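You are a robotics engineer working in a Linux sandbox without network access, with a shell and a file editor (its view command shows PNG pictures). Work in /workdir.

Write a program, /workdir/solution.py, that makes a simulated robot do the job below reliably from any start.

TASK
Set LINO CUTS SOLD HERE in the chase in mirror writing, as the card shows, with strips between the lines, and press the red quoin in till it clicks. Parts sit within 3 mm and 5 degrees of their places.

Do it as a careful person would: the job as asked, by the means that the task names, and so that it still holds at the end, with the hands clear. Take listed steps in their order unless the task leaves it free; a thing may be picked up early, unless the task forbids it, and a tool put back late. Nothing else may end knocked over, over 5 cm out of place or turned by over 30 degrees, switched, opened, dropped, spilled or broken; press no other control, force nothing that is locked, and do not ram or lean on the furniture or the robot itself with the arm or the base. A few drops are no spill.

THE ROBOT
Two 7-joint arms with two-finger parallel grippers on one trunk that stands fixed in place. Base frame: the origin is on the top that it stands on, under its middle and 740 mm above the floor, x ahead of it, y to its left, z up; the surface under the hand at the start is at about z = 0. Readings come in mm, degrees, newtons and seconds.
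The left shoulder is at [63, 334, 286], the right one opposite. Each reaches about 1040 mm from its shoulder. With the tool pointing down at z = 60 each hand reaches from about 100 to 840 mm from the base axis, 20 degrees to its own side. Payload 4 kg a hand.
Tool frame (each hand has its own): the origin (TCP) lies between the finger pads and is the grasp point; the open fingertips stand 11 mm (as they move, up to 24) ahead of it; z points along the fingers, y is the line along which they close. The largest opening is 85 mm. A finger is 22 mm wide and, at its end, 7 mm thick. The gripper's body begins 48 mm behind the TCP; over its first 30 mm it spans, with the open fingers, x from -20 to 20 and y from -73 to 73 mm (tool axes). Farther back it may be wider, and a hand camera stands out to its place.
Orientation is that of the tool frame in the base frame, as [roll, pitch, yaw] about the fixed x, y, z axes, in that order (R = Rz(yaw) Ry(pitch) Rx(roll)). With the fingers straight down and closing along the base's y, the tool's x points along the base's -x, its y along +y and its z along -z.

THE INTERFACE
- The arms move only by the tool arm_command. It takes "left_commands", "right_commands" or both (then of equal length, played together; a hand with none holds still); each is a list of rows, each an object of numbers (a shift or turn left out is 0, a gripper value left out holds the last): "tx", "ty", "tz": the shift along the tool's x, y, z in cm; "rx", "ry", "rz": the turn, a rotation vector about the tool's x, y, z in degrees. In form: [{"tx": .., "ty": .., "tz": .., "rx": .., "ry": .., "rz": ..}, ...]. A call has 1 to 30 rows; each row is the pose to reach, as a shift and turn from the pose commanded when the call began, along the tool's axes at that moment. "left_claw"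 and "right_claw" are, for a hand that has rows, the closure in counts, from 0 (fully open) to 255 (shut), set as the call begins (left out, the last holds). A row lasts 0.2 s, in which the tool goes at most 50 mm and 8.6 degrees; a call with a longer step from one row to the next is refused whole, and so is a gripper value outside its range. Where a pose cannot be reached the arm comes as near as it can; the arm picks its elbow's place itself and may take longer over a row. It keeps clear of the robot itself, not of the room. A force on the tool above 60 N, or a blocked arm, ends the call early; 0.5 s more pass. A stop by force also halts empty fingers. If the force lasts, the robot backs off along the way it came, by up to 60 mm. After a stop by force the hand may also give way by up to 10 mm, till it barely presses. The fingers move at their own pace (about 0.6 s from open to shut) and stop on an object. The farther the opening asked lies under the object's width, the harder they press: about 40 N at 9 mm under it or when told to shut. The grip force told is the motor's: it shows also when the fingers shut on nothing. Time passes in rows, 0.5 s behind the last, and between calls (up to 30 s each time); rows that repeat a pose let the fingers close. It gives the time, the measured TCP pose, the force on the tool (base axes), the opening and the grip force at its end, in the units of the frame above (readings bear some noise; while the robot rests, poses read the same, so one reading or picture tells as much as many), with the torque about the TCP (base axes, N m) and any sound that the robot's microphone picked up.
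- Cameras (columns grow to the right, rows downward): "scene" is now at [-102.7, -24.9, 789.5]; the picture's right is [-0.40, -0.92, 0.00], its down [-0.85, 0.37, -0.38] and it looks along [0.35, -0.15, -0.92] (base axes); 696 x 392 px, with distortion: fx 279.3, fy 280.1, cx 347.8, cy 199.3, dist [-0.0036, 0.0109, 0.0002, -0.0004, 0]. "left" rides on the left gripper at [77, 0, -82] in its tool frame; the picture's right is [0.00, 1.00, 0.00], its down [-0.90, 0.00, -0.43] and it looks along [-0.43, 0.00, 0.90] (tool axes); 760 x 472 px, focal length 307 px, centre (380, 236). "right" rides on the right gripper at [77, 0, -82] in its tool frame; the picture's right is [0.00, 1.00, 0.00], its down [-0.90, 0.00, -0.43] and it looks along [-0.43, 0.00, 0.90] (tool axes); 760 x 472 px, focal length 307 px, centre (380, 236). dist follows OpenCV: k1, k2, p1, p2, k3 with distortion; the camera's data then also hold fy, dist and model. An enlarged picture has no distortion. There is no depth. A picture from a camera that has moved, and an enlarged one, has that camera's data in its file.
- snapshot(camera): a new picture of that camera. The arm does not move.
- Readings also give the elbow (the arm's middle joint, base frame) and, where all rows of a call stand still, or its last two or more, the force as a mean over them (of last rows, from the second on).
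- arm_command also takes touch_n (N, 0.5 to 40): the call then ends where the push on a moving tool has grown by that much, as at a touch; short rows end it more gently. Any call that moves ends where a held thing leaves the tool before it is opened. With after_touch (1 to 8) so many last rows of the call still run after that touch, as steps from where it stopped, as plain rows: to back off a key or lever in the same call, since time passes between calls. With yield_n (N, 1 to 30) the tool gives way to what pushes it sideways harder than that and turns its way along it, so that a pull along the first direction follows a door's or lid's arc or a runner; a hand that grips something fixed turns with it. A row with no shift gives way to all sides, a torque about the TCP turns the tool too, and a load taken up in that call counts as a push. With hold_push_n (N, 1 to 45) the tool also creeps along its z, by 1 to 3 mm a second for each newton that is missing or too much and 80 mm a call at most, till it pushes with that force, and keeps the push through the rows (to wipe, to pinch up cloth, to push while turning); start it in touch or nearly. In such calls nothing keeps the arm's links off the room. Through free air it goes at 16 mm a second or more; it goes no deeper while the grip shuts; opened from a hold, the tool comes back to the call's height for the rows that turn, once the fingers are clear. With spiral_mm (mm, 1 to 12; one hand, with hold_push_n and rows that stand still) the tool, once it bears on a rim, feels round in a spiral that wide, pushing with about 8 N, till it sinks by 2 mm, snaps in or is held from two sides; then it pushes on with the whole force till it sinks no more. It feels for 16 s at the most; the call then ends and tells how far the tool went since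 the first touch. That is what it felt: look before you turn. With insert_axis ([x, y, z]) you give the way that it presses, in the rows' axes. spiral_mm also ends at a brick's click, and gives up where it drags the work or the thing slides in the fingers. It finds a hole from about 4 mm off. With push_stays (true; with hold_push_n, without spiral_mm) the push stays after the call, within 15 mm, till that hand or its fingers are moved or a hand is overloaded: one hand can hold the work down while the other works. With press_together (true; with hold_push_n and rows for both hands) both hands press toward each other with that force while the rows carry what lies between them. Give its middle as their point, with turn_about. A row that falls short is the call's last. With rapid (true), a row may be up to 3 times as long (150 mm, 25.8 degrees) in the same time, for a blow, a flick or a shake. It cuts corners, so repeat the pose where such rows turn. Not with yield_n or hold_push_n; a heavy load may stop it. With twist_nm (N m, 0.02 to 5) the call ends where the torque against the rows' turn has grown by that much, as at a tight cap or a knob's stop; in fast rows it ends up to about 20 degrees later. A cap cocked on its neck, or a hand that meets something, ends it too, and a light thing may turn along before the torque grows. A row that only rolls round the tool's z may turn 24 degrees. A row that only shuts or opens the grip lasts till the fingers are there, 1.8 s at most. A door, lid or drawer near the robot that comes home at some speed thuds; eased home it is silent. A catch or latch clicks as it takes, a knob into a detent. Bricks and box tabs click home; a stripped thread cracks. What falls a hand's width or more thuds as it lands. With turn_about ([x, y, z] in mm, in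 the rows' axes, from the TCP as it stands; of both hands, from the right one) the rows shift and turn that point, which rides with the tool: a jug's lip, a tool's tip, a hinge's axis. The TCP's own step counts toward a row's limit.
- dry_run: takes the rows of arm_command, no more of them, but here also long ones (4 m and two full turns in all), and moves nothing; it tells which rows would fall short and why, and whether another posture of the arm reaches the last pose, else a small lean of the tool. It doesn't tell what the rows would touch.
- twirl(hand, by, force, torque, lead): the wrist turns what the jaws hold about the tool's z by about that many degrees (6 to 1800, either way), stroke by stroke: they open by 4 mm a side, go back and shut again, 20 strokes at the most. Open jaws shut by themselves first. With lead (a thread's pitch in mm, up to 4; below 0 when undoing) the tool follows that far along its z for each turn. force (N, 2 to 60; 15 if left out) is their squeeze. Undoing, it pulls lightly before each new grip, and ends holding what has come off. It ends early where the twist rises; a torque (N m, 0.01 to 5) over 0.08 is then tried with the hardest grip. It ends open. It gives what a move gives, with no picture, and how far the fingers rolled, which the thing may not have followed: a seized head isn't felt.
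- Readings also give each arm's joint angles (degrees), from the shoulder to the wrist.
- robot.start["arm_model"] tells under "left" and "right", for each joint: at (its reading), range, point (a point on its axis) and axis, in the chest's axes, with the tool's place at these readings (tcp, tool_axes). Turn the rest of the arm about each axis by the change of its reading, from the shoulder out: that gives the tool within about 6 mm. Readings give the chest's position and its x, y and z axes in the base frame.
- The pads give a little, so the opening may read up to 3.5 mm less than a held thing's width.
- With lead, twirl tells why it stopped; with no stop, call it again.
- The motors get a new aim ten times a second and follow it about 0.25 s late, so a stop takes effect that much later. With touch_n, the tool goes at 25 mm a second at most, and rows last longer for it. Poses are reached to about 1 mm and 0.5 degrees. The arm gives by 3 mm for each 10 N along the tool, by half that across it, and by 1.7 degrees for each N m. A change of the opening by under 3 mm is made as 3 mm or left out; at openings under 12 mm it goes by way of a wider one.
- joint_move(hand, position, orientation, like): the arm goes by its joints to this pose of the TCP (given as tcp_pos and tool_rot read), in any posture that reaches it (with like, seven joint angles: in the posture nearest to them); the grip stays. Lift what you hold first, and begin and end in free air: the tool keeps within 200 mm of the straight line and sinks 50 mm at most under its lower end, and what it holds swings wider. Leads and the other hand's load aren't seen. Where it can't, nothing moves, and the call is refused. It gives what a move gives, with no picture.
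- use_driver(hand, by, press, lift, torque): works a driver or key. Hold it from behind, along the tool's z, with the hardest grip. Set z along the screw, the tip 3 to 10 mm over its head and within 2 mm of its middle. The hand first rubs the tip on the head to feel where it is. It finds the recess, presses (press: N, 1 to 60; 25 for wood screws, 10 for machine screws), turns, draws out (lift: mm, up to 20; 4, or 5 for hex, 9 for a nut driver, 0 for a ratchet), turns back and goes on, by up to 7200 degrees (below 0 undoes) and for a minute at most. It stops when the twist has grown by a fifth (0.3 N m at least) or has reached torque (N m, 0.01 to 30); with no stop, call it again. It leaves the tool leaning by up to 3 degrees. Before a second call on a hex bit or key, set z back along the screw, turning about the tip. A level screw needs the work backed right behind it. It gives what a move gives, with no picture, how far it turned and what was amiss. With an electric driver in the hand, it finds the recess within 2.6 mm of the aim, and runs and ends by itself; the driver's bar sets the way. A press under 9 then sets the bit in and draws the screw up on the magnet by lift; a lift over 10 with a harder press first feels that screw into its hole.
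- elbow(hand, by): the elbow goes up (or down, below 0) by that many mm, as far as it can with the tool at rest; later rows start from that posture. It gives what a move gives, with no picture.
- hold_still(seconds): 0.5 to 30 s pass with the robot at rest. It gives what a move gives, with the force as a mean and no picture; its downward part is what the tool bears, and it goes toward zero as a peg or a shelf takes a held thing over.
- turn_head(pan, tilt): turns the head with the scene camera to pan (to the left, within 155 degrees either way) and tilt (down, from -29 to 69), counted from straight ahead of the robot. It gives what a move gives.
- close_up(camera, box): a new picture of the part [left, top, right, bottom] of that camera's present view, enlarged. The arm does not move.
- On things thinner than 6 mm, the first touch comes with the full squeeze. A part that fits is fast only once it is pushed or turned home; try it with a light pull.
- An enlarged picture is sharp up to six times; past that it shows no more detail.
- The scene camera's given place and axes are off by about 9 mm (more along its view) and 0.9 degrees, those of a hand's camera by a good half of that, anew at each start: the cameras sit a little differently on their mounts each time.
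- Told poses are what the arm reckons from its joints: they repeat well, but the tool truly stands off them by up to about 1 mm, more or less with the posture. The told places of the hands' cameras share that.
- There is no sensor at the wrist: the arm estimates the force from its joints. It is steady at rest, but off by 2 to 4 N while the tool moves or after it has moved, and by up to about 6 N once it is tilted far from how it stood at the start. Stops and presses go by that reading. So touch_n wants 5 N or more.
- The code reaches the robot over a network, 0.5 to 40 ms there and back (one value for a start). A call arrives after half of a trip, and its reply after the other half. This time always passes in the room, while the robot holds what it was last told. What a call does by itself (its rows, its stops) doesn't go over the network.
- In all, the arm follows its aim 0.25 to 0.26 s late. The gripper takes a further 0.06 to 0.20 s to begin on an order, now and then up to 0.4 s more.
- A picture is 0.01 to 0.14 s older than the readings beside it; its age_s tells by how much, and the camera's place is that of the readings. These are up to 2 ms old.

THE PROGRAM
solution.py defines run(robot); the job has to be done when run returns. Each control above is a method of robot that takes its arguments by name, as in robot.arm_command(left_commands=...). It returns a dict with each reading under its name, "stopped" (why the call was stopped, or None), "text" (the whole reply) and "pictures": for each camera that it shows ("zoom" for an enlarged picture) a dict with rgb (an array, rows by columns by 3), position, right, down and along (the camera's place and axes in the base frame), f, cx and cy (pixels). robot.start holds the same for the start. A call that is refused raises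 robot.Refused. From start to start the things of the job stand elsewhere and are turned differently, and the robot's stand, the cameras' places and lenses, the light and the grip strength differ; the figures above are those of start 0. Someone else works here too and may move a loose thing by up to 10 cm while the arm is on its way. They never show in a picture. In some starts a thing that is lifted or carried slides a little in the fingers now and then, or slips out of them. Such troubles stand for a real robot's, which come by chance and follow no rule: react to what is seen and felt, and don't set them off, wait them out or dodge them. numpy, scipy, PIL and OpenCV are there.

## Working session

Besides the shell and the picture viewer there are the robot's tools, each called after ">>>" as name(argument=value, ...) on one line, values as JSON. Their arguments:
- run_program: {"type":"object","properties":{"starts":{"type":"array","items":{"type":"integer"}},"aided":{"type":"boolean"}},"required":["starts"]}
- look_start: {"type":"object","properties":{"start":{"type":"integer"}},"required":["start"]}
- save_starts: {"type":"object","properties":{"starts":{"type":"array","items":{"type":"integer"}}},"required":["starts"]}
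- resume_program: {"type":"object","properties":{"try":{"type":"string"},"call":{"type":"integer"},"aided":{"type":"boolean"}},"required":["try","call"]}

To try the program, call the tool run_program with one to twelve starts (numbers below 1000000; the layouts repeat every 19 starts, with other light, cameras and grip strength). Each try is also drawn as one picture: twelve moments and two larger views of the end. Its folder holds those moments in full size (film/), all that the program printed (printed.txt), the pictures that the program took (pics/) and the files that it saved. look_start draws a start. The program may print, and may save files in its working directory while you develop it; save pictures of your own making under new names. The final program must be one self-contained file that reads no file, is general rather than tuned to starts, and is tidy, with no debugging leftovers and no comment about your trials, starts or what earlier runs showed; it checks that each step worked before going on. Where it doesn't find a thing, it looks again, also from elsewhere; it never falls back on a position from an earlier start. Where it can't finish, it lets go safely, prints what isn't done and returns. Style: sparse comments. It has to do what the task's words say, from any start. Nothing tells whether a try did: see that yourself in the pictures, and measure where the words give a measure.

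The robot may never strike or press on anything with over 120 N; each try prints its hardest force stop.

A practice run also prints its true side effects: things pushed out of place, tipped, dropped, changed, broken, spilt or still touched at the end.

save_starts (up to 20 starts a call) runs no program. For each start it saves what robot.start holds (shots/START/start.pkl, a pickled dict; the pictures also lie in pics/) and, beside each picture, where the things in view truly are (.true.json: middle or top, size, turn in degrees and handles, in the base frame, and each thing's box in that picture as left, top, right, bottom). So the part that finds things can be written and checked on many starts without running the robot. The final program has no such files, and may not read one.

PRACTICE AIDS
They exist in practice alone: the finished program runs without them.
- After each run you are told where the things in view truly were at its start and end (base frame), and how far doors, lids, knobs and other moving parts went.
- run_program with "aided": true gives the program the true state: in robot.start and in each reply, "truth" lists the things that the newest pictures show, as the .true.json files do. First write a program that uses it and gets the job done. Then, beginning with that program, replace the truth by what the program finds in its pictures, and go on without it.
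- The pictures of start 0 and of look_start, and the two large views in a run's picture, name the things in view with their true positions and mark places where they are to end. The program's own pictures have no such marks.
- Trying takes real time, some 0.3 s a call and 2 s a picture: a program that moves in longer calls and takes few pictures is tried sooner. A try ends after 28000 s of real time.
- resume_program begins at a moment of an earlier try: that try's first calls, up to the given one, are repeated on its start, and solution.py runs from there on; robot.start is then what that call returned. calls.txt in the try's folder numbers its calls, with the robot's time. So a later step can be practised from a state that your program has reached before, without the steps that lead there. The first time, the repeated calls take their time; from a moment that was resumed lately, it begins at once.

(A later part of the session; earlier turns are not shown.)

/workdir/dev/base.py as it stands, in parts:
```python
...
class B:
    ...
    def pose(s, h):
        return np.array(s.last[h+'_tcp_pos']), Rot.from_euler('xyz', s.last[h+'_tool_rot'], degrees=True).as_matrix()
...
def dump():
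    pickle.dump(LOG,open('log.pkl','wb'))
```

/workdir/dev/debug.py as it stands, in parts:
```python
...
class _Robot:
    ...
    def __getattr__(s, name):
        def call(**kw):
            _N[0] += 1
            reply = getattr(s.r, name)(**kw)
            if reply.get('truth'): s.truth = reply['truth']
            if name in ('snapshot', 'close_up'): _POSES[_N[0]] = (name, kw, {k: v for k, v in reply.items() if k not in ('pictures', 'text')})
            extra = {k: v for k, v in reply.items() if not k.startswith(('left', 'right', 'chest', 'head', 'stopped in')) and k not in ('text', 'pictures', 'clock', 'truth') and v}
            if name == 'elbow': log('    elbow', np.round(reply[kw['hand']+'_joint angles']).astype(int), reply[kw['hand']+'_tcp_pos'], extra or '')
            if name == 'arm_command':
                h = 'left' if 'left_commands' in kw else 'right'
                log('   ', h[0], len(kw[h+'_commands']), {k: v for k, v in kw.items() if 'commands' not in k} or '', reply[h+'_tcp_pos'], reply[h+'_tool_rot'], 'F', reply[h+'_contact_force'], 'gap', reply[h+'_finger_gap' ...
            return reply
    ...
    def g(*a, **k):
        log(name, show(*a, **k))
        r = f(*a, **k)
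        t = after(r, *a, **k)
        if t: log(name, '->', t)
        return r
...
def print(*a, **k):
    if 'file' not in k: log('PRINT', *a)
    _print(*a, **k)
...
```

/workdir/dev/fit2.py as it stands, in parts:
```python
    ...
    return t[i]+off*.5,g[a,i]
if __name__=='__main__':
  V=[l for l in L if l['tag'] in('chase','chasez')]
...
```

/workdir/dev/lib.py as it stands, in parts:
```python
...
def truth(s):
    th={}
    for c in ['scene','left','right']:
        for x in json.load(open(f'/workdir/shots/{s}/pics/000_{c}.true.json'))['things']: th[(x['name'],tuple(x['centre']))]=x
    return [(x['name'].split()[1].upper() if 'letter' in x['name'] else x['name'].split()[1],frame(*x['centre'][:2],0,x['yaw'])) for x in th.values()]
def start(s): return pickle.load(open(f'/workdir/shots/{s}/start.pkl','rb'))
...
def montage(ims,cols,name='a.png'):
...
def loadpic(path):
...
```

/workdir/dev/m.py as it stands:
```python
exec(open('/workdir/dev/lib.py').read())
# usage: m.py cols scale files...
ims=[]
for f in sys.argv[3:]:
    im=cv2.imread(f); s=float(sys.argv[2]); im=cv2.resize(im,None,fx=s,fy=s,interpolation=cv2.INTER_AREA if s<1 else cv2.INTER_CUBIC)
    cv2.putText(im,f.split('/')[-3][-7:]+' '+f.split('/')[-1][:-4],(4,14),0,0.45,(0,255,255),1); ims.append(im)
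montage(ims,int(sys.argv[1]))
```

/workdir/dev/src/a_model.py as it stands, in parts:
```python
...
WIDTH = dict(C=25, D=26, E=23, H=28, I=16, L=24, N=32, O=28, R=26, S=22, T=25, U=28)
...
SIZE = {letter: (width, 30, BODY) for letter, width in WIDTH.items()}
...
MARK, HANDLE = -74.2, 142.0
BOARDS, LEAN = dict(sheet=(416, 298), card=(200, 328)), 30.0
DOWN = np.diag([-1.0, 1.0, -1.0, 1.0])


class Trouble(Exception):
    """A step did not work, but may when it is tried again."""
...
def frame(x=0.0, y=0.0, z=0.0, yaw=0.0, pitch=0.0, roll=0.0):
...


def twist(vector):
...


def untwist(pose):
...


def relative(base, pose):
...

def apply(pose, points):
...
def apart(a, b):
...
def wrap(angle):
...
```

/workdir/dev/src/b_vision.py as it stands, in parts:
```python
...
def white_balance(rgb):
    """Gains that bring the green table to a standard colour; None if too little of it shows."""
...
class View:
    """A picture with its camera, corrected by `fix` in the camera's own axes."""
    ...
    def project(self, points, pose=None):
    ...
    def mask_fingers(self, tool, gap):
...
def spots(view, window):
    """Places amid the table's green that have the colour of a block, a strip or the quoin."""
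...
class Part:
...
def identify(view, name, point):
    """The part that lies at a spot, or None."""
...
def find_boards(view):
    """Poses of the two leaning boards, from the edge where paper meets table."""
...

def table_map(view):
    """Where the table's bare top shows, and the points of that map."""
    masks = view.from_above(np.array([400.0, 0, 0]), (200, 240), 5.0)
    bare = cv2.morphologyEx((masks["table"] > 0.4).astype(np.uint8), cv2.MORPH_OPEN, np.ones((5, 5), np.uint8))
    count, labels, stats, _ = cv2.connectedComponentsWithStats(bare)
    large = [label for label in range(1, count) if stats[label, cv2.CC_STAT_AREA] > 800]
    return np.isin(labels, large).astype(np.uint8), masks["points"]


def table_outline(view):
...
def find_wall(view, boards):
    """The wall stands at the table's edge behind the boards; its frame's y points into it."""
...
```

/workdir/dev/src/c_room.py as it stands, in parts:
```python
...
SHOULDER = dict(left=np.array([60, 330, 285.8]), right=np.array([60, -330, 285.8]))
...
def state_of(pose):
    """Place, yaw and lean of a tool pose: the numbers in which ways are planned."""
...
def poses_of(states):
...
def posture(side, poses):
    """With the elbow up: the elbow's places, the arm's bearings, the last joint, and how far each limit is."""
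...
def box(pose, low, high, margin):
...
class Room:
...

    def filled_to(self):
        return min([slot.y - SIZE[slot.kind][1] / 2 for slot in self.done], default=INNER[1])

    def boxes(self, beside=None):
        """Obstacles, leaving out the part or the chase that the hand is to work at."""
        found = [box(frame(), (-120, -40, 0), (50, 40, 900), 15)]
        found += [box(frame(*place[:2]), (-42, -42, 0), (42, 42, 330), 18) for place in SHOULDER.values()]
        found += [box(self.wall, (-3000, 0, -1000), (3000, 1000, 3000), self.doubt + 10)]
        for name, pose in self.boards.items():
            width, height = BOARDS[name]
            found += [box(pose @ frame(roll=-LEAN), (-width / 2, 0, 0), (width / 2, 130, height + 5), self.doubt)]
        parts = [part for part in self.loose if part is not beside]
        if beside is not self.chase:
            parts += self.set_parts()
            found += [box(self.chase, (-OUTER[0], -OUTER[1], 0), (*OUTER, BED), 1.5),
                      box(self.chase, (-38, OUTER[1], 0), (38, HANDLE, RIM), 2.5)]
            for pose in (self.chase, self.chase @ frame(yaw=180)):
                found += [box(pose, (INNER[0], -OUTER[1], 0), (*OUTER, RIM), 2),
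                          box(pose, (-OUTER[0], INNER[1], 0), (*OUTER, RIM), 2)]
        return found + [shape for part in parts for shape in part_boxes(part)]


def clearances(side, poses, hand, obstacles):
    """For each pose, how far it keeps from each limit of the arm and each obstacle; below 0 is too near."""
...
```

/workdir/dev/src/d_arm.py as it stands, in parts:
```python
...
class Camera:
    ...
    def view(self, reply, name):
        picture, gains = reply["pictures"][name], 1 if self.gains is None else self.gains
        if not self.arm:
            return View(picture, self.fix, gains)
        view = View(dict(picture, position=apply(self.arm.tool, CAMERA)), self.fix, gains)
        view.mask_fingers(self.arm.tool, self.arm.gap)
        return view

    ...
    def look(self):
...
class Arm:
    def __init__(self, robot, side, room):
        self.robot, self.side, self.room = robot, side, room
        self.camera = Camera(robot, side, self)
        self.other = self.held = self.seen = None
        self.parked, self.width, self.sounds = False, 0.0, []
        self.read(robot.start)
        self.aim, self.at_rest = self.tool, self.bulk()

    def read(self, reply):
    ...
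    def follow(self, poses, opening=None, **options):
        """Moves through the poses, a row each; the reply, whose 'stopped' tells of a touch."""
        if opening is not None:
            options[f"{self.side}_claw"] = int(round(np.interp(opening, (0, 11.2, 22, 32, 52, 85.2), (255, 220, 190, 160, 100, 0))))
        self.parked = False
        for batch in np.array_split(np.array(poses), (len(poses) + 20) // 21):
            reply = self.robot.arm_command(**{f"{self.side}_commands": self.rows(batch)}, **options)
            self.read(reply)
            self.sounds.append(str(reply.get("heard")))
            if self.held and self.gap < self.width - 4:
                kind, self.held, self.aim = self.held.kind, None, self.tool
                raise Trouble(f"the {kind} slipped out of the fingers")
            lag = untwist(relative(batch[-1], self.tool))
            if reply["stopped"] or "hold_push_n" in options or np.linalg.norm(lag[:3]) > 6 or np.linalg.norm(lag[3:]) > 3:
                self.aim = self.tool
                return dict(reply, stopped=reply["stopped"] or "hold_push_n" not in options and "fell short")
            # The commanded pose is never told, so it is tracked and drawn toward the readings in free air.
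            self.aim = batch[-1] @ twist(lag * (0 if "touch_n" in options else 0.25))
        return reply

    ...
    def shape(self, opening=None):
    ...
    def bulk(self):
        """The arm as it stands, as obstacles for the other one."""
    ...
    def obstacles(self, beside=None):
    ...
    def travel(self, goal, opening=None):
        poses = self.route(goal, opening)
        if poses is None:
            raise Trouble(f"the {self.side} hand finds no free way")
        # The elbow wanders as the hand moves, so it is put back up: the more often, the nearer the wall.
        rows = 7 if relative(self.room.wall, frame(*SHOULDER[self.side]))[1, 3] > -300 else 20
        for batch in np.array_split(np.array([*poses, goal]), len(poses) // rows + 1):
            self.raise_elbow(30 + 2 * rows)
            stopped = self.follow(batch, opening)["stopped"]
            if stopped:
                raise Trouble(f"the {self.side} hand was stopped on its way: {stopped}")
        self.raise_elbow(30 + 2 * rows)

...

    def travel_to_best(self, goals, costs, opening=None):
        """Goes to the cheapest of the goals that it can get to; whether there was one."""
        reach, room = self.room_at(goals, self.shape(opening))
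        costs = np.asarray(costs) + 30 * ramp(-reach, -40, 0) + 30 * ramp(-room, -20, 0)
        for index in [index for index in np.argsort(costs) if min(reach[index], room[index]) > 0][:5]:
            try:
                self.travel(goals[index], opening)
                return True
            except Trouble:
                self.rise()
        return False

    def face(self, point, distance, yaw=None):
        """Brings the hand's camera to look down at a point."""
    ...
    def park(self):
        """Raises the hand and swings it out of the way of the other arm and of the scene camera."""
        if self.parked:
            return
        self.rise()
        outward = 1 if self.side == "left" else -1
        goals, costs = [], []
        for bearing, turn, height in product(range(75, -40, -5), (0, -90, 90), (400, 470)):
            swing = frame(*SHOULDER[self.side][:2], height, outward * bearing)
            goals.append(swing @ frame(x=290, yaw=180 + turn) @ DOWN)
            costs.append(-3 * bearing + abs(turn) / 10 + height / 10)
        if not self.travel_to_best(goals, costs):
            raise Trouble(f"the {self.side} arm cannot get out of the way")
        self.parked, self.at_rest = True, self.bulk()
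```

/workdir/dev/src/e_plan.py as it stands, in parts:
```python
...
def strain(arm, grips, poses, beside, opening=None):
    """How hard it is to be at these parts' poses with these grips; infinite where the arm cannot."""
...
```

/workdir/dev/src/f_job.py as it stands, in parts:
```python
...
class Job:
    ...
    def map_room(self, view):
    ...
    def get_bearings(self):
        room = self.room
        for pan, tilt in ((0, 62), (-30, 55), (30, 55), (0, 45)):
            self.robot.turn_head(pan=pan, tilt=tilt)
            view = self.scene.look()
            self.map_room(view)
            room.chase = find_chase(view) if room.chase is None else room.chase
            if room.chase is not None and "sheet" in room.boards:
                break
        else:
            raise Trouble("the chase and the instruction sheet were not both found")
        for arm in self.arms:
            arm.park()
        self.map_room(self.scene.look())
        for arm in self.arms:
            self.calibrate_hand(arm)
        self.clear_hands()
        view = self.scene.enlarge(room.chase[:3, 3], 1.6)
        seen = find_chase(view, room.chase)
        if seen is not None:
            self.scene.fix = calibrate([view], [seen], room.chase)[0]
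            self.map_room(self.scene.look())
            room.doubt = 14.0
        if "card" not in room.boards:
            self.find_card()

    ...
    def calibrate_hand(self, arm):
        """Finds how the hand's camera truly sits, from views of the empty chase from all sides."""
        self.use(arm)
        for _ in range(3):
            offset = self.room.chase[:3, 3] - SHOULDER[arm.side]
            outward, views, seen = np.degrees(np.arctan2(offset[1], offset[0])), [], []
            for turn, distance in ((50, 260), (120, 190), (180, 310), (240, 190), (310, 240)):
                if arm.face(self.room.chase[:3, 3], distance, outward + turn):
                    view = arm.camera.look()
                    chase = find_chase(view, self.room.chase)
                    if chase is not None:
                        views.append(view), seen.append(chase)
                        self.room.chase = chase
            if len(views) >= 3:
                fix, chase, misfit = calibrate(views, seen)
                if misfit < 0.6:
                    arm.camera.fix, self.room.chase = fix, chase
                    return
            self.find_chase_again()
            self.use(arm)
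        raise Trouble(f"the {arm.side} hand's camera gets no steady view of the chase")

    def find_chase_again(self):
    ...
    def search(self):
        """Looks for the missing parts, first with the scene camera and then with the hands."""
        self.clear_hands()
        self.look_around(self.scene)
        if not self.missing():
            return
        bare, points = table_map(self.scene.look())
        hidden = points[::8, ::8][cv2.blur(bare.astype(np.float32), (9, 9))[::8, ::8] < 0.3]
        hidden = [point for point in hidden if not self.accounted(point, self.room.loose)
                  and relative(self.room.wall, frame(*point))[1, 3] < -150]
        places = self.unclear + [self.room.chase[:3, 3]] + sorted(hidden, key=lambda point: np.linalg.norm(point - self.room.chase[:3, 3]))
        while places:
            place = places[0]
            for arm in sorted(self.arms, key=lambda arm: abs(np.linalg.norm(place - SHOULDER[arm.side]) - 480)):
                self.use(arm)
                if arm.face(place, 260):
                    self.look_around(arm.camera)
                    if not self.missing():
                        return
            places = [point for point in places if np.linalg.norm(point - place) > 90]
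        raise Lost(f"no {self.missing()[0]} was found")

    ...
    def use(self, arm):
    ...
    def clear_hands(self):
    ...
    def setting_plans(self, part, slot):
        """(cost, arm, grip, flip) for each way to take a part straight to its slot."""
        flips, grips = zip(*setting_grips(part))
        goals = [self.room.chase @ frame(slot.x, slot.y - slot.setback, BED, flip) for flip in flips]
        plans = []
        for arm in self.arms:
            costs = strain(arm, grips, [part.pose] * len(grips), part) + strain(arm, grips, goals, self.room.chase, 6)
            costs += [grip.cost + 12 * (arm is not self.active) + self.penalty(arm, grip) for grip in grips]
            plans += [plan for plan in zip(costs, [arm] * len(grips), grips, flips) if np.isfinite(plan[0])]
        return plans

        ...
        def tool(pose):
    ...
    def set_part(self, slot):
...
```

```bash
cd /workdir; cat runs/013_start9/calls.txt | cut -c1-300; ls runs/013_start9/pics; python3 dev/m.py 2 1 $(for s in 9 12 17; do ls runs/013_start$s/pics/*.png | grep -v 000_ | tail -2; done)
```

```text
1 2.0 s turn_head
2 2.0 s snapshot
3 3.6 s turn_head
4 3.6 s snapshot
5 3.7 s close_up
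6 14.8 s joint_move
000_left.json
000_left.png
000_right.json
000_right.png
000_scene.json
000_scene.png
002_scene.json
002_scene.png
004_scene.json
004_scene.png
005_zoom.json
005_zoom.png
```

View /workdir/pics/a.png

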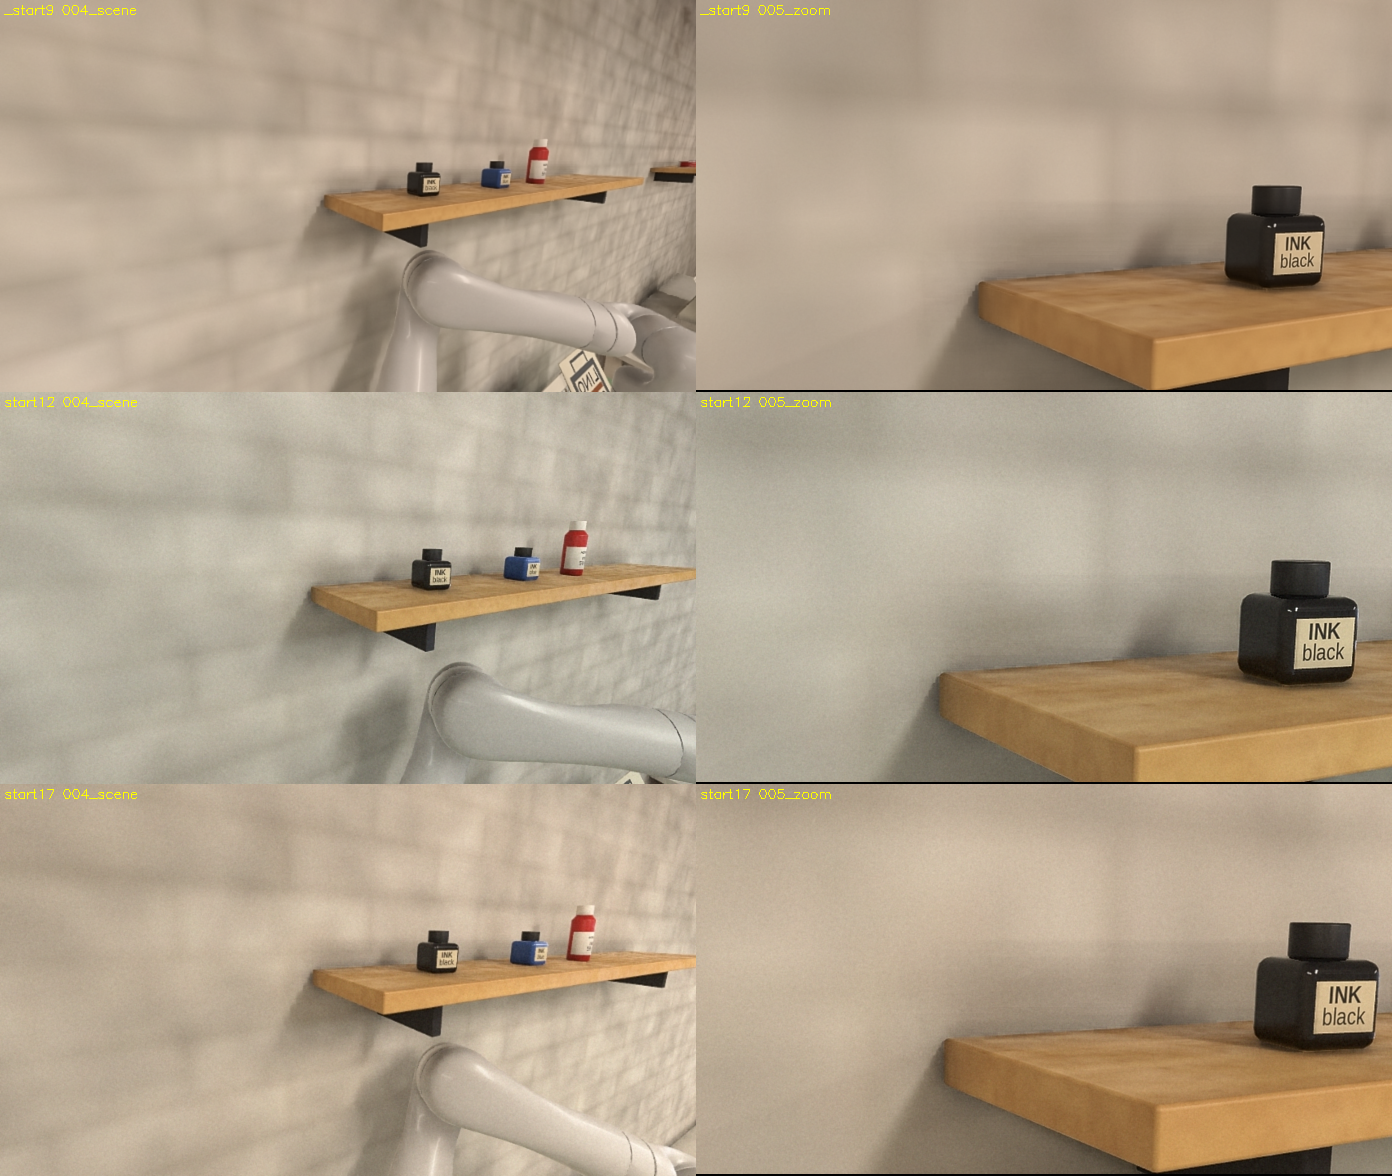

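```bash
cd /workdir; cat > dev/t13.py <<'E'
exec(open('/workdir/dev/lib.py').read())
def V(r,n):
    p=loadpic(f'runs/{r}/pics/{n:03d}_scene.png'); return View(p,np.zeros(6),white_balance(loadpic(f'runs/{r}/pics/000_scene.png')['rgb']))
pts={'013_start9':[(324,195),(383,213),(426,247),(385,232)],'013_start12':[(312,587-392),(377,611-392),(430,651-392),(384,631-392)],'013_start17':[(314,970-784),(384,993-784),(437,1036-784),(387,1014-784)]}
for r,P in pts.items():
    v=V(r,2); B=find_boards(V(r,0)); w=find_wall(v,B); o=table_outline(v)
    loc=apply(np.linalg.inv(w),np.c_[o,np.zeros(len(o))]); w=w@frame(x=loc[:,0].min()); M=np.linalg.inv(w); v=V(r,4)
    print(r,untwist(w),'cam',v.pose[:3,3],'elbow',apply(M,start(int(r[9:]))['left_elbow']))
    def ray(u,v_): d=v.pose[:3,:3]@np.r_[(np.array([u,v_])-v.centre)/v.focal,1]; return apply(M,v.pose[:3,3]),M[:3,:3]@d
    def at(r,ax,val): o,d=r; return o+d*(val-o[ax])/d[ax]
    a=at(ray(*P[0]),1,0); print('  back top',a,'front top',at(ray(*P[1]),0,a[0])); b=at(ray(*P[3]),1,-20); print('  bracket back',b,'front bottom',at(ray(*P[2]),0,a[0]+100))
E
python3 dev/t13.py; cat dev/t5.py dev/t6.py dev/t7.py | cut -c1-220 | head -70
```

```text
013_start9 [-240.  445.    0.    0.    0.    0.] cam [-107.3   91.5  881.5] elbow [ 417.9 -104.2  689.9]
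  back top [295.24   0.   819.15] front top [ 295.24 -146.93  820.54]
  bracket back [400.51 -20.   748.86] front bottom [ 395.24 -117.29  754.54]
013_start12 [-244.97  451.43    0.      0.      0.     -1.  ] cam [-107.3   91.4  881.7] elbow [ 443.1  -123.62  683.9 ]
  back top [291.57   0.   819.15] front top [ 291.57 -143.12  818.87]
  bracket back [388.53 -20.   753.18] front bottom [ 391.57 -105.71  752.3 ]
013_start17 [-244.99  460.93    0.      0.      0.     -0.5 ] cam [-107.1   91.4  881.7] elbow [449.66 -98.01 680.1 ]
  back top [301.33   0.   828.31] front top [ 301.33 -150.01  825.76]
  bracket back [402.67 -20.   761.79] front bottom [ 401.33 -117.06  759.53]
exec(open('/workdir/dev/lib.py').read())
f=sorted(glob.glob('/workdir/runs/007_start6/pics/*left.png'))[-1]
p=loadpic(f); v=View(p,np.array([-1.27,-0.34,-1.51,-0.54,0.39,-0.86]),white_balance(p['rgb']))
v.mask_fingers(frame(394.7,103.5,80.5,-79.5,.1,-179.9),30)
ch,sh=v.fit(chase_edges(),frame(310,123,0,-80),(4,2,1.2)); print(untwist(ch),sh)
ch6,sh=v.fit(chase_edges(),ch,(2,1.2),(5,5,5,1,1,3)); print(untwist(ch6),sh)
m,px,ac,vis=v.edge_points(chase_edges(),ch,1.2); r=((v.project(apply(ch,m))-px)*ac).sum(1)
print(len(m),vis.sum(),len(vis))
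im=cv2.resize(p['rgb'][:,:,::-1],None,fx=2,fy=2,interpolation=cv2.INTER_CUBIC)
draw(im,v,apply(ch,m[abs(r)<.9]),(0,255,0),2);draw(im,v,apply(ch,m[abs(r)>=.9]),(0,0,255),2)
for c in cv2.findContours(cv2.resize(v.clear,None,fx=2,fy=2).astype(np.uint8),cv2.RETR_LIST,cv2.CHAIN_APPROX_SIMPLE)[0]: cv2.polylines(im,[c],True,(255,0,0))
montage([im],1)
exec(open('/workdir/dev/lib.py').read())
sets={}
for h in('left','right'):
    fs=sorted(glob.glob(f'/workdir/runs/007_start6/pics/*{h}.png'))[1:6]; V=[]
    for f in fs:
        p=loadpic(f); v=View(p,np.zeros(6),white_balance(p['rgb']))
        cam=frame(77,0,-82); cam[:3,:3]=np.array([[0,1,0],[-.902,0,-.431],[-.431,0,.902]]).T
        v.mask_fingers(v.told@np.linalg.inv(cam),85); V.append(v)
    sets[h]=V
L=pickle.load(open('/workdir/runs/004_start6/log.pkl','rb')); g=white_balance(L[4]['pic']['rgb']); V=[]
for l in L:
    if l['tag'] in('chase','chasez'):
        v=View(l['pic'],np.zeros(6),g); v.mask_fingers(frame(*l['pos'],*l['rot'][::-1]),l['gap']); V.append(v)
sets['old']=V
for h,V in sets.items():
    seen=[v.fit(chase_edges(),frame(310,123,0,-80),(9,5,3,1.5)) for v in V]; print(h,[round(s[1],2) for s in seen])
    fix,ch,e=calibrate(V,[s[0] for s in seen]); print(fix,untwist(ch),e)
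    rows=[]
    for v in V:
        p,sh=v.fit(chase_edges(),ch,(2,1.2)); print('  ',untwist(relative(ch,p))[[0,1,5]],round(sh,2),end='')
        m,px,ac,vis=v.edge_points(chase_edges(),p,1.2); rows.append((v,m,px,ac))
    print()
    def res(x):
        out=[]
        for v,m,px,ac in rows:
            m=m.copy(); outer=(abs(m[:,0])>60)|(abs(m[:,1])>105)
            m[:,0]*=np.where(outer,x[9]/OUTER[0],x[11]/INNER[0]); m[:,1]*=np.where(outer,x[10]/OUTER[1],x[12]/INNER[1]); m[:,2]=x[13]
            out.append(((v.project(apply(ch@frame(x[6],x[7],0,x[8]),m),v.told@twist(x[:6]))-px)*ac).sum(1)*v.grain(ch[:3,3]))
        return np.r_[np.concatenate(out),(x[13]-18)*30]
    r=least_squares(res,np.r_[fix,0,0,0,*OUTER,*INNER,18],loss='soft_l1',f_scale=.15); print('free',r.x,np.percentile(abs(r.fun),75))
exec(open('/workdir/dev/lib.py').read())
fix=np.array([-1.29,-1.08,-1.67,-0.7,0.29,-0.35])
p=loadpic('/workdir/runs/008_start6/pics/130_left.png'); g=white_balance(p['rgb']); v=View(p,fix,g)
tool=frame(387.7,143.8,78.6,99.9,-.1,179.5); v.mask_fingers(tool,30)
H=relative(frame(380.3,481.6,37.0,-18.8,0,179.7),frame(380.3,481.5,0,161.3))
ims=[]
for name,E,free in (('glyph',letter_edges('N'),(5,2,.1,0,0,3)),('all',part_edges('N'),(5,2,.1,0,0,3)),('all6',part_edges('N'),(5,2,5,2,8,3))):
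    q,sh=v.fit(E,tool@H,(3,2,1.2),free); print(name,untwist(relative(tool@H,q)),sh)
    m,px,ac,vis=v.edge_points(E,q,1.2); r=((v.project(apply(q,m))-px)*ac).sum(1)
    im=cv2.resize(p['rgb'][:,:,::-1],None,fx=5,fy=5,interpolation=cv2.INTER_CUBIC)
    draw(im,v,apply(q,m[abs(r)<.9]),(0,255,0),5);draw(im,v,apply(q,m[abs(r)>=.9]),(0,0,255),5)
    ims.append(im[225*5:345*5,325*5:435*5])
p=loadpic('/workdir/runs/008_start6/pics/121_zoom.png'); v=View(p,fix,g); P=identify(v,'wood',np.array([380,481.,0])); q=P.pose; E=part_edges('N'); print(untwist(q))
for free in ((5,5,5,0,0,3),(5,5,5,5,5,3)):
    r_=v.fit(E,q,(1,1),free); print(untwist(relative(q,r_[0])),r_[1])
m,px,ac,vis=v.edge_points(E,q,1.2); r=((v.project(apply(q,m))-px)*ac).sum(1)
im=cv2.resize(p['rgb'][:,:,::-1],None,fx=2,fy=2,interpolation=cv2.INTER_CUBIC)
draw(im,v,apply(q,m[abs(r)<.9]),(0,255,0),2);draw(im,v,apply(q,m[abs(r)>=.9]),(0,0,255),2); ims.append(im[170:770,480:1030])
montage(ims,2)
```

```bash
cd /workdir; cat > dev/ed.py <<'E'
def sub(f,a,b):
    s=open(f).read(); assert s.count(a)==1,(f,a,s.count(a)); open(f,'w').write(s.replace(a,b))
def between(f,a,b,new):
    s=open(f).read(); i=s.index(a); j=s.index(b,i) if b else len(s); open(f,'w').write(s[:i]+new+s[j:])
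M='dev/src/a_model.py'; V='dev/src/b_vision.py'; R='dev/src/c_room.py'; A='dev/src/d_arm.py'; P='dev/src/e_plan.py'; J='dev/src/f_job.py'; D='dev/debug.py'
E
python3 - <<'E'
exec(open('dev/ed.py').read())
sub(M,"BOARDS, LEAN = dict(sheet=(416, 298), card=(200, 328)), 30.0\n","BOARDS, LEAN = dict(sheet=(416, 298), card=(200, 328)), 30.0\nSHELF_DEPTH, SHELF_HEIGHT = 150.0, 750.0\n")
sub(R,'''        found += [box(self.wall, (-3000, 0, -1000), (3000, 1000, 3000), self.doubt + 10)]
''','''        # Higher up the wall gets more room, as the elbow's way is not known closely; then comes the shelf.
        found += [box(self.wall, (-3000, -depth, height), (3000, 1000, 3000), 12)
                  for depth, height in ((self.doubt, -1000), (65, 480), (SHELF_DEPTH, SHELF_HEIGHT))]
''')
sub(R,'''    def filled_to(self):''','''    def off_wall(self, point):
        return -relative(self.wall, frame(*point))[1, 3]

    def filled_to(self):''')
sub(A,"        self.parked, self.width, self.sounds = False, 0.0, []\n","        self.parked, self.calibrated, self.width, self.sounds = False, False, 0.0, []\n")
sub(A,"rows = 7 if relative(self.room.wall, frame(*SHOULDER[self.side]))[1, 3] > -300 else 20","rows = int(np.interp(self.room.off_wall(SHOULDER[self.side]), (150, 350, 550), (3, 6, 20)))")
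sub(A,'''    def travel_to_best(''','''    def get_clear(self):
        """Shifts the hand, without turning it, the shortest way to where the whole arm has room."""
        shifts = np.array(sorted(product(range(-180, 181, 30), repeat=3), key=np.linalg.norm))
        ways = state_of(self.aim) + np.c_[shifts, 0 * shifts][:, None] * np.linspace(0, 1, 5)[:, None]
        gaps = clearances(self.side, poses_of(ways.reshape(-1, 6)), self.shape(), self.obstacles())
        lack = np.minimum(gaps.reshape(len(shifts), 5, -1), 0)
        steady = (np.diff(lack, axis=1) > -0.5).all((1, 2))
        best = np.where(steady, lack[:, -1].sum(1), -np.inf).argmax()
        if best and self.follow(between(ways[best, 0], ways[best, -1], 20))["stopped"]:
            raise Trouble(f"the {self.side} arm is hemmed in")

    def travel_to_best(''')
between(A,"        for bearing, turn, height in product","        if not self.travel_to_best(goals, costs):",'''        stances = ((290, 400, 0), (290, 470, 0), (750, 470, -40), (880, 470, -60))
        for bearing, turn, (radius, height, pitch) in product(range(75, -40, -5), (0, -90, 90, 180), stances):
            swing = frame(*SHOULDER[self.side][:2], height, outward * bearing)
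            goals.append(swing @ frame(x=radius, pitch=pitch) @ frame(yaw=180 + turn) @ DOWN)
            costs.append(-3 * bearing + (height + radius / 2 + abs(wrap(state_of(goals[-1])[3] - state_of(self.aim)[3]))) / 10)
''')
sub(J,'''        for arm in self.arms:
            arm.park()
        self.map_room(self.scene.look())
        for arm in self.arms:
            self.calibrate_hand(arm)
''','''        for arm in self.arms:
            arm.get_clear()
            arm.at_rest = arm.bulk()
        for arm in self.arms:
            arm.park()
        self.map_room(self.scene.look())
        for arm in self.arms:
            if room.off_wall(SHOULDER[arm.side]) > 250:
                self.calibrate_hand(arm)
        if not any(arm.calibrated for arm in self.arms):
            raise Trouble("neither hand's camera gets a steady view of the chase")
''')
sub(J,"        for _ in range(3):\n            offset","        for _ in range(2):\n            offset")
sub(J,"arm.camera.fix, self.room.chase = fix, chase","arm.camera.fix, arm.calibrated, self.room.chase = fix, True, chase")
sub(J,'''        raise Trouble(f"the {arm.side} hand's camera gets no steady view of the chase")\n''','')
sub(J,'''        for arm in self.arms:
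            costs = strain(arm, grips, [part.pose]''','''        for arm in [arm for arm in self.arms if arm.calibrated]:
            costs = strain(arm, grips, [part.pose]''')
sub(J,"costs = strain(arm, grips, [part.pose] * len(grips), part)\n            options","costs = strain(arm, grips, [part.pose] * len(grips), part) + 150 * (not arm.calibrated)\n            options")
sub(J,"relative(self.room.wall, frame(*point))[1, 3] < -150","self.room.off_wall(point) > 150")
E
cat > dev/mock.py <<'E'
# kinematic mock: checks that planning gets through every layout
exec(open('/workdir/dev/lib.py').read())
import os
class Fake:
    def __init__(s,st):
        s.start=st; s.T={h:frame(*st[h+'_tcp_pos'],*st[h+'_tool_rot'][::-1]) for h in('left','right')}; s.gap=dict(left=85.,right=85.); s.rows=0; s.calls=0; s.hold=None
    def reply(s):
        r=dict(stopped=None,heard='snap')
        for h,T in s.T.items():
            e,b,l,_=posture(h,T[None]); r.update({h+'_tcp_pos':T[:3,3],h+'_tool_rot':Rotation.from_matrix(T[:3,:3]).as_euler('xyz',degrees=True),h+'_finger_gap':s.gap[h],h+'_contact_force':[0,0,0],h+'_elbow':e[0],h+'_joint angles':[0]*6+[l[0]*(1 if h=='left' else -1)]})
        return r
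    def arm_command(s,**k):
        h='left' if 'left_commands' in k else 'right'; rows=k[h+'_commands']; s.rows+=len(rows); s.calls+=1
        prev=np.eye(4)
        for r in rows:
            P=twist(np.array([r[x] for x in('tx','ty','tz','rx','ry','rz')])*[10,10,10,1,1,1]); d=untwist(relative(prev,P)); prev=P
            if np.linalg.norm(d[:3])>50 or np.linalg.norm(d[3:])>8.6: print('   TOO LONG',d)
        s.T[h]=s.T[h]@P
        if h+'_claw' in k: s.gap[h]=max(np.interp(-k[h+'_claw'],-np.array((255,220,190,160,100,0)),(0,11.2,22,32,52,85.2)),s.hold or 0)
        return s.reply()
    def elbow(s,**k): return s.reply()
    def turn_head(s,**k): return s.reply()
def parts_of(s):
    d=start(s); P=[Part(k,p) for k,p in truth(s) if k in SIZE]; Q=[]
    for p in P:
        if all(apart(p.pose,q.pose)>10 for q in Q): Q.append(p)
    for h in('left','right'):
        p=d['pictures'][h]; g=white_balance(p['rgb'])
        if g is None: continue
        v=View(p,np.zeros(6),g); v.mask_fingers(frame(*d[h+'_tcp_pos'],*d[h+'_tool_rot'][::-1]),85)
        for n,q in spots(v,(np.array([-200,-850]),np.array([1100,850]))):
            x=identify(v,n,q)
            if x and all(apart(x.pose,q.pose)>20 for q in Q): Q.append(x)
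    return Q
def world(s):
    f=f'/workdir/dev/world{s}.pkl'
    if not os.path.exists(f):
        d=start(s); p=d['pictures']['scene']; v=View(p,np.zeros(6),white_balance(p['rgb'])); B=find_boards(v)
        pickle.dump((B,find_wall(v,B),table_outline(v),[(p.kind,p.pose) for p in parts_of(s)]),open(f,'wb'))
    return pickle.load(open(f,'rb'))
def mock(s,shuffle=0):
    B,W,O,parts=world(s); rob=Fake(start(s)); rob.start=dict(rob.start,**rob.reply()); job=Job(rob); room=job.room; room.boards,room.wall,room.outline=B,W,O
    if 'card' not in B: B['card']=B['sheet']@frame(360,-20)
    room.chase=[x for k,x in truth(s) if k=='chase'][0]; room.chase=room.chase@frame(yaw=90)@frame(y=-16.3) if False else room.chase@frame(y=-16.3)
    rng=np.random.default_rng(shuffle)
    if shuffle: parts=[(k,p@frame(yaw=rng.uniform(0,360)*(k in WIDTH))) for k,p in parts]
    log=[]; t=time.time()
    for a in job.arms: b=a.tool; a.get_clear(); a.at_rest=a.bulk(); log.append(f'{(a.tool[:3,3]-b[:3,3]).round()}')
    for a in job.arms: a.park(); log.append(f'park{state_of(a.tool)[:4].round()}')
    for a in job.arms:
        if room.off_wall(SHOULDER[a.side])>250:
            job.use(a); off=room.chase[:3,3]-SHOULDER[a.side]; out=np.degrees(np.arctan2(off[1],off[0]))
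            n=sum(a.face(room.chase[:3,3],dd,out+tt) for tt,dd in ((50, 260), (120, 190), (180, 310), (240, 190), (310, 240))); a.calibrated=n>=3; log.append(f'cal{n}')
    job.clear_hands(); room.doubt=14.; room.loose=[Part(k,p) for k,p in parts]
    job.missing=lambda: []; job.refresh=lambda v: list(room.loose); job.misplaced=lambda a,s:[]; job.see_chase=lambda v,s: room.chase; job.look_around=lambda c:None; job.find_chase_again=lambda:None
    for a in job.arms: a.camera.look=lambda:None; a.see_held=lambda:None
    def tm(view):
        x,y=np.meshgrid(np.arange(-200,201)*5.+400,np.arange(-240,241)*5.); pts=np.dstack([x,y,0*x]); bare=np.zeros(x.shape,np.uint8)
        px=lambda p: np.round((np.asarray(p)[:,:2]-(-600,-1200))/5).astype(np.int32)
        cv2.fillConvexPoly(bare,px(O),1)
        rect=lambda P,a,b,c,d: cv2.fillConvexPoly(bare,px(apply(P,[(a,c,0),(b,c,0),(b,d,0),(a,d,0)])),0)
        rect(room.chase,-68,68,-112,142); rect(frame(),-400,90,-60,60)
        for h in SHOULDER.values(): rect(frame(*h[:2]),-150,120,-70,70)
        for n,b in B.items(): rect(b,-BOARDS[n][0]/2,BOARDS[n][0]/2,0,400)
        for p in room.loose: rect(p.pose,-SIZE[p.kind][0]/2,SIZE[p.kind][0]/2,-15,15)
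        return bare,pts
    globals()['table_map']=tm; job.scene.look=lambda:None
    pick=job.pick
    def pk(a,g):
        rob.hold=g.width; pick(a,g); rob.hold=None; lean=np.linalg.norm(state_of(a.tool)[4:]); log.append(a.side[0].lower()+g.part.kind[0]+(f'/{lean:.0f}' if lean>1 else ''))
    job.pick=pk
    globals()['print']=lambda *a: log.append('<'+' '.join(map(str,a))+'>')
    for slot in job.slots:
        if not any(p.kind==slot.kind for p in room.loose): room.done.append(slot); log.append('-'); continue
        try: job.set_part(slot)
        except Lost as e: log.append(f'!!!{e} {[p.pose[:2,3].round() for p in room.loose if p.kind==slot.kind]}'); room.done.append(slot); room.loose.remove([p for p in room.loose if p.kind==slot.kind][0])
    del globals()['print']
    print(s,' '.join(log),f'| rows {rob.rows} calls {rob.calls} cpu {time.time()-t:.0f}',flush=True)
if __name__=='__main__':
    for a in sys.argv[1:]:
        s,_,sh=a.partition(':')
        try: mock(int(s),int(sh or 0))
        except Trouble as e: globals().pop('print',0); print(s,'TROUBLE',e)
E
export OMP_NUM_THREADS=1 OPENBLAS_NUM_THREADS=1; (python3 dev/mock.py 2 12 13 0 1 3 4 5 6 7 > /tmp/a.txt 2>&1 &) ; python3 dev/mock.py 9 17 18 8 10 11 14 15 16 > /tmp/b.txt 2>&1; sleep 20; cut -c1-700 /tmp/a.txt /tmp/b.txt
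```

```text
2 [  0. -30. -30.] [ 0. 30.  0.] park[799. 200. 470.  80.] park[ 135. -610.  400.   15.] cal5 rL/20 rL rI rN rO rs rC rU rT rS rs rs rS rO/50 rO rL/20 rL rD rs/10 rs - rE rR - - | rows 2344 calls 286 cpu 11
12 [ -0. -30.   0.] [ 0. 30.  0.] park[799. 200. 470.  80.] park[ 135. -610.  400.   15.] cal5 rL rI/20 rI rN rO rs rC rU rT rS rs rS rO/30 rO rL/50 rL rD rs rH rE/10 rE rR - - | rows 2338 calls 285 cpu 10
13 [0. 0. 0.] [0. 0. 0.] park[927. 177. 470.  80.] park[ 135. -610.  400.   15.] cal5 rL rI rN rO rs rC/30 rC rU rT rS rs rS/20 rS rO rL/20 rL rD rs - rE rR - rq | rows 2107 calls 265 cpu 9
0 [0. 0. 0.] [0. 0. 0.] park[135. 610. 400. -15.] park[ 135. -610.  400.   15.] cal5 cal5 lL/10 lL lI/10 lI rN/10 rN lO ls rC rU lT rS rs rS rO rO rL/20 rL rD rs - lE lR lE rq | rows 2627 calls 317 cpu 15
1 [0. 0. 0.] [ 0. 30.  0.] park[135. 610. 400. -15.] park[ 135. -610.  400.   15.] cal5 cal5 rL rI lN lO ls rC/22 rC lU rT/10 rT rS rs rS/10 rS rO rL rD ls lH lE - - lq | rows 2432 calls 282 cpu 10
3 [0. 0. 0.] [0. 0. 0.] park[135. 610. 400. -15.] park[ 135. -610.  400.   15.] cal5 cal5 - - rN rO/20 lO ls lC lU rT lS ls lS/20 lS rO/10 lO - rD rs/20 ls lH/10 lH lE lR - - | rows 2313 calls 269 cpu 13
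4 [0. 0. 0.] [0. 0. 0.] park[135. 610. 400. -15.] park[ 135. -610.  400.   15.] cal5 cal5 rL lI lN rO ls lC/10 lC lU rT rS ls rS/10 lS rO lO rL/10 lL lD ls/10 ls - lE lR - rq/10 lq | rows 2774 calls 326 cpu 14
5 [0. 0. 0.] [0. 0. 0.] park[135. 610. 400. -15.] park[ 135. -610.  400.   15.] cal5 cal5 rL - rN rO rs rC/10 rC lU - lS ls !!!no hand can get at the S [array([241.,  69.])] rO lO rL/20 lL - rs/10 ls rH/10 lH rE lE lR - rq lq | rows 2717 calls 304 cpu 43
6 [0. 0. 0.] [ -0. -60.   0.] park[135. 610. 400. -15.] park[ 135. -610.  400.   15.] cal5 cal5 rL rI lN lO ls lC/20 rC lU rT lS rs rS/10 rS rO lL lD ls rH rE - - rq | rows 2432 calls 283 cpu 9
7 [0. 0. 0.] [0. 0. 0.] park[135. 610. 400. -15.] park[ 135. -610.  400.   15.] cal5 cal5 rL rI lN lO rs lC rU/10 rU rT rS rs rS lO/30 lO lL rD/10 rD ls - rE - - - | rows 2230 calls 263 cpu 10
9 [ 30. -30.   0.] [-30.   0.   0.] park[784. 136. 470.  75.] park[ 135. -610.  400.   15.] cal5 rL rI/20 rI rN rO rs rC rC rU rT/30 rT rS rs rS/10 rS rO/60 rO rL rD rs - rE - - rq/31 rq | rows 2444 calls 299 cpu 13
17 [  0. -30. -30.] [ 0. 30.  0.] park[784. 136. 470.  75.] park[ 135. -610.  400.   15.] cal5 rL rI/30 rI rN rO rs rC rU rT/50 rT rS rs rS rO rL/30 rL rD/20 rD rs rH rE rR - lq/10 rq | rows 2672 calls 331 cpu 14
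18 [0. 0. 0.] [0. 0. 0.] park[346. 280. 400.  80.] park[ 135. -610.  400.   15.] cal5 rL rI rN/30 rN rO rs rC/14 rC rU rT rS/20 rS rs <Trying again: the right hand finds no free way.> rS/31 rS rO rL/10 rL rD rs rH/20 rH rE - rE rq | rows 2734 calls 324 cpu 18
8 [0. 0. 0.] [0. 0. 0.] park[135. 610. 400. -15.] park[ 135. -610.  400.   15.] cal5 cal5 lL/20 lL !!!no hand can get at the I [array([ 545., -381.])] rN/10 rN rO/14 rO ls lC lU rT/30 rT rS ls lS lO/40 lO - rD ls lH lE lR - - | rows 2357 calls 280 cpu 15
10 [0. 0. 0.] [-30.  60.   0.] park[135. 610. 400. -15.] park[ 135. -610.  400.   15.] cal5 cal5 rL rI lN/10 lN lO ls lC rU lT/10 lT lS rs rS lO/20 lO rL/20 rL rD ls - - - - - | rows 2342 calls 264 cpu 11
11 [0. 0. 0.] [0. 0. 0.] park[135. 610. 400. -15.] park[ 135. -610.  400.   15.] cal5 cal5 rL rI rN rO rs rC rU lT/10 lT lS ls rS/10 lS rO/20 lO lL lD rs - rE - - - | rows 2151 calls 252 cpu 10
14 [0. 0. 0.] [ 0. 30.  0.] park[135. 610. 400. -15.] park[ 135. -610.  400.   15.] cal5 cal5 lL lI lN rO rs rC lU lT rT rS rs lS lO lL/10 rL lD/10 rD rs - rE - - !!!no hand can get at the quoin [array([ 331., -155.])] | rows 2408 calls 273 cpu 40
15 [0. 0. 0.] [0. 0. 0.] park[135. 610. 400. -15.] park[ 135. -610.  400.   15.] cal5 cal5 rL lI lN rO rs lC/10 lC lU rT rS rs rS lO/10 lO - lD ls lH rE/10 lE lR - - | rows 2176 calls 262 cpu 10
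16 [0. 0. 0.] [-0. 90. -0.] park[135. 610. 400. -15.] park[ 135. -610.  400.   15.] cal5 cal5 rL lI rN rO rs lC lU lT lS ls - lO/10 rO rL rD rs rH rE lR - - | rows 2177 calls 250 cpu 7
```

```bash
cd /workdir; cat > dev/t14.py <<'E'
__name__='x'; exec(open('/workdir/dev/mock.py').read())
for s in (13,18): B,W,O,parts=world(s); print(s,untwist(W),relative(W,frame(*SHOULDER['left']))[1,3],{k:untwist(v) for k,v in B.items()},O.tolist())
ims=[]
for s,pt in ((5,(241,69)),(8,(545,-381)),(14,(331,-155)),(13,(400,0))):
    B,W,O,parts=world(s); d=start(s); p=d['pictures']['scene']; v=View(p,np.zeros(6),1); im=p['rgb'][:,:,::-1].copy()
    cv2.circle(im,tuple(v.project(np.r_[pt,10.]).astype(int)),14,(0,0,255)); cv2.polylines(im,[v.project(apply(W,[(x,0,0) for x in range(-600,600,50)])).astype(np.int32)],False,(255,0,0)); ims.append(im)
    print(s,[(k,untwist(q)[[0,1,5]].round().tolist()) for k,q in parts if np.linalg.norm(q[:2,3]-pt)<90],{k:untwist(v)[[0,1,5]] for k,v in B.items()})
montage(ims,2)
E
python3 dev/t14.py
```

```text
13 [ 16.17 462.99   0.     0.     0.    -2.  ] -131.38026026734963 {'sheet': array([506. ,  20. ,   0. ,   0. ,   0. , -36.5]), 'card': array([ 796., -302.,    0.,    0.,    0.,  -47.])} [[1210.0, -370.0], [1230.0, 190.0], [1200.0, 260.0], [690.0, 380.0], [245.0, 455.0], [-245.0, 455.0], [-245.0, 295.0], [-45.0, -255.0], [185.0, -375.0]]
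18 [120.07 541.61   0.     0.     0.   -12.5 ] -219.5934983712355 {'sheet': array([476.,  74.,   0.,   0.,   0., -47.]), 'card': array([ 664. , -174. ,    0. ,    0. ,    0. ,  -46.5])} [[1255.0, 290.0], [760.0, 390.0], [290.0, 445.0], [-115.0, 445.0], [-145.0, -400.0], [565.0, -415.0], [1240.0, -400.0]]
5 [('N', [257.0, -3.0, 76.0]), ('S', [241.0, 69.0, -89.0])] {'sheet': array([ 540., -382.,  -90.]), 'card': array([ 514., -652.,  -93.])}
8 [('I', [545.0, -381.0, 59.0]), ('O', [499.0, -328.0, -75.0])] {'sheet': array([498., -78., -99.]), 'card': array([ 480. , -508. ,  -93.5])}
14 [('T', [398.0, -146.0, 96.0]), ('quoin', [331.0, -155.0, 67.0])] {'sheet': array([458. , 120. , -91.5]), 'card': array([ 430. , -182. ,  -92.5])}
13 [] {'sheet': array([506. ,  20. , -36.5]), 'card': array([ 796., -302.,  -47.])}
```

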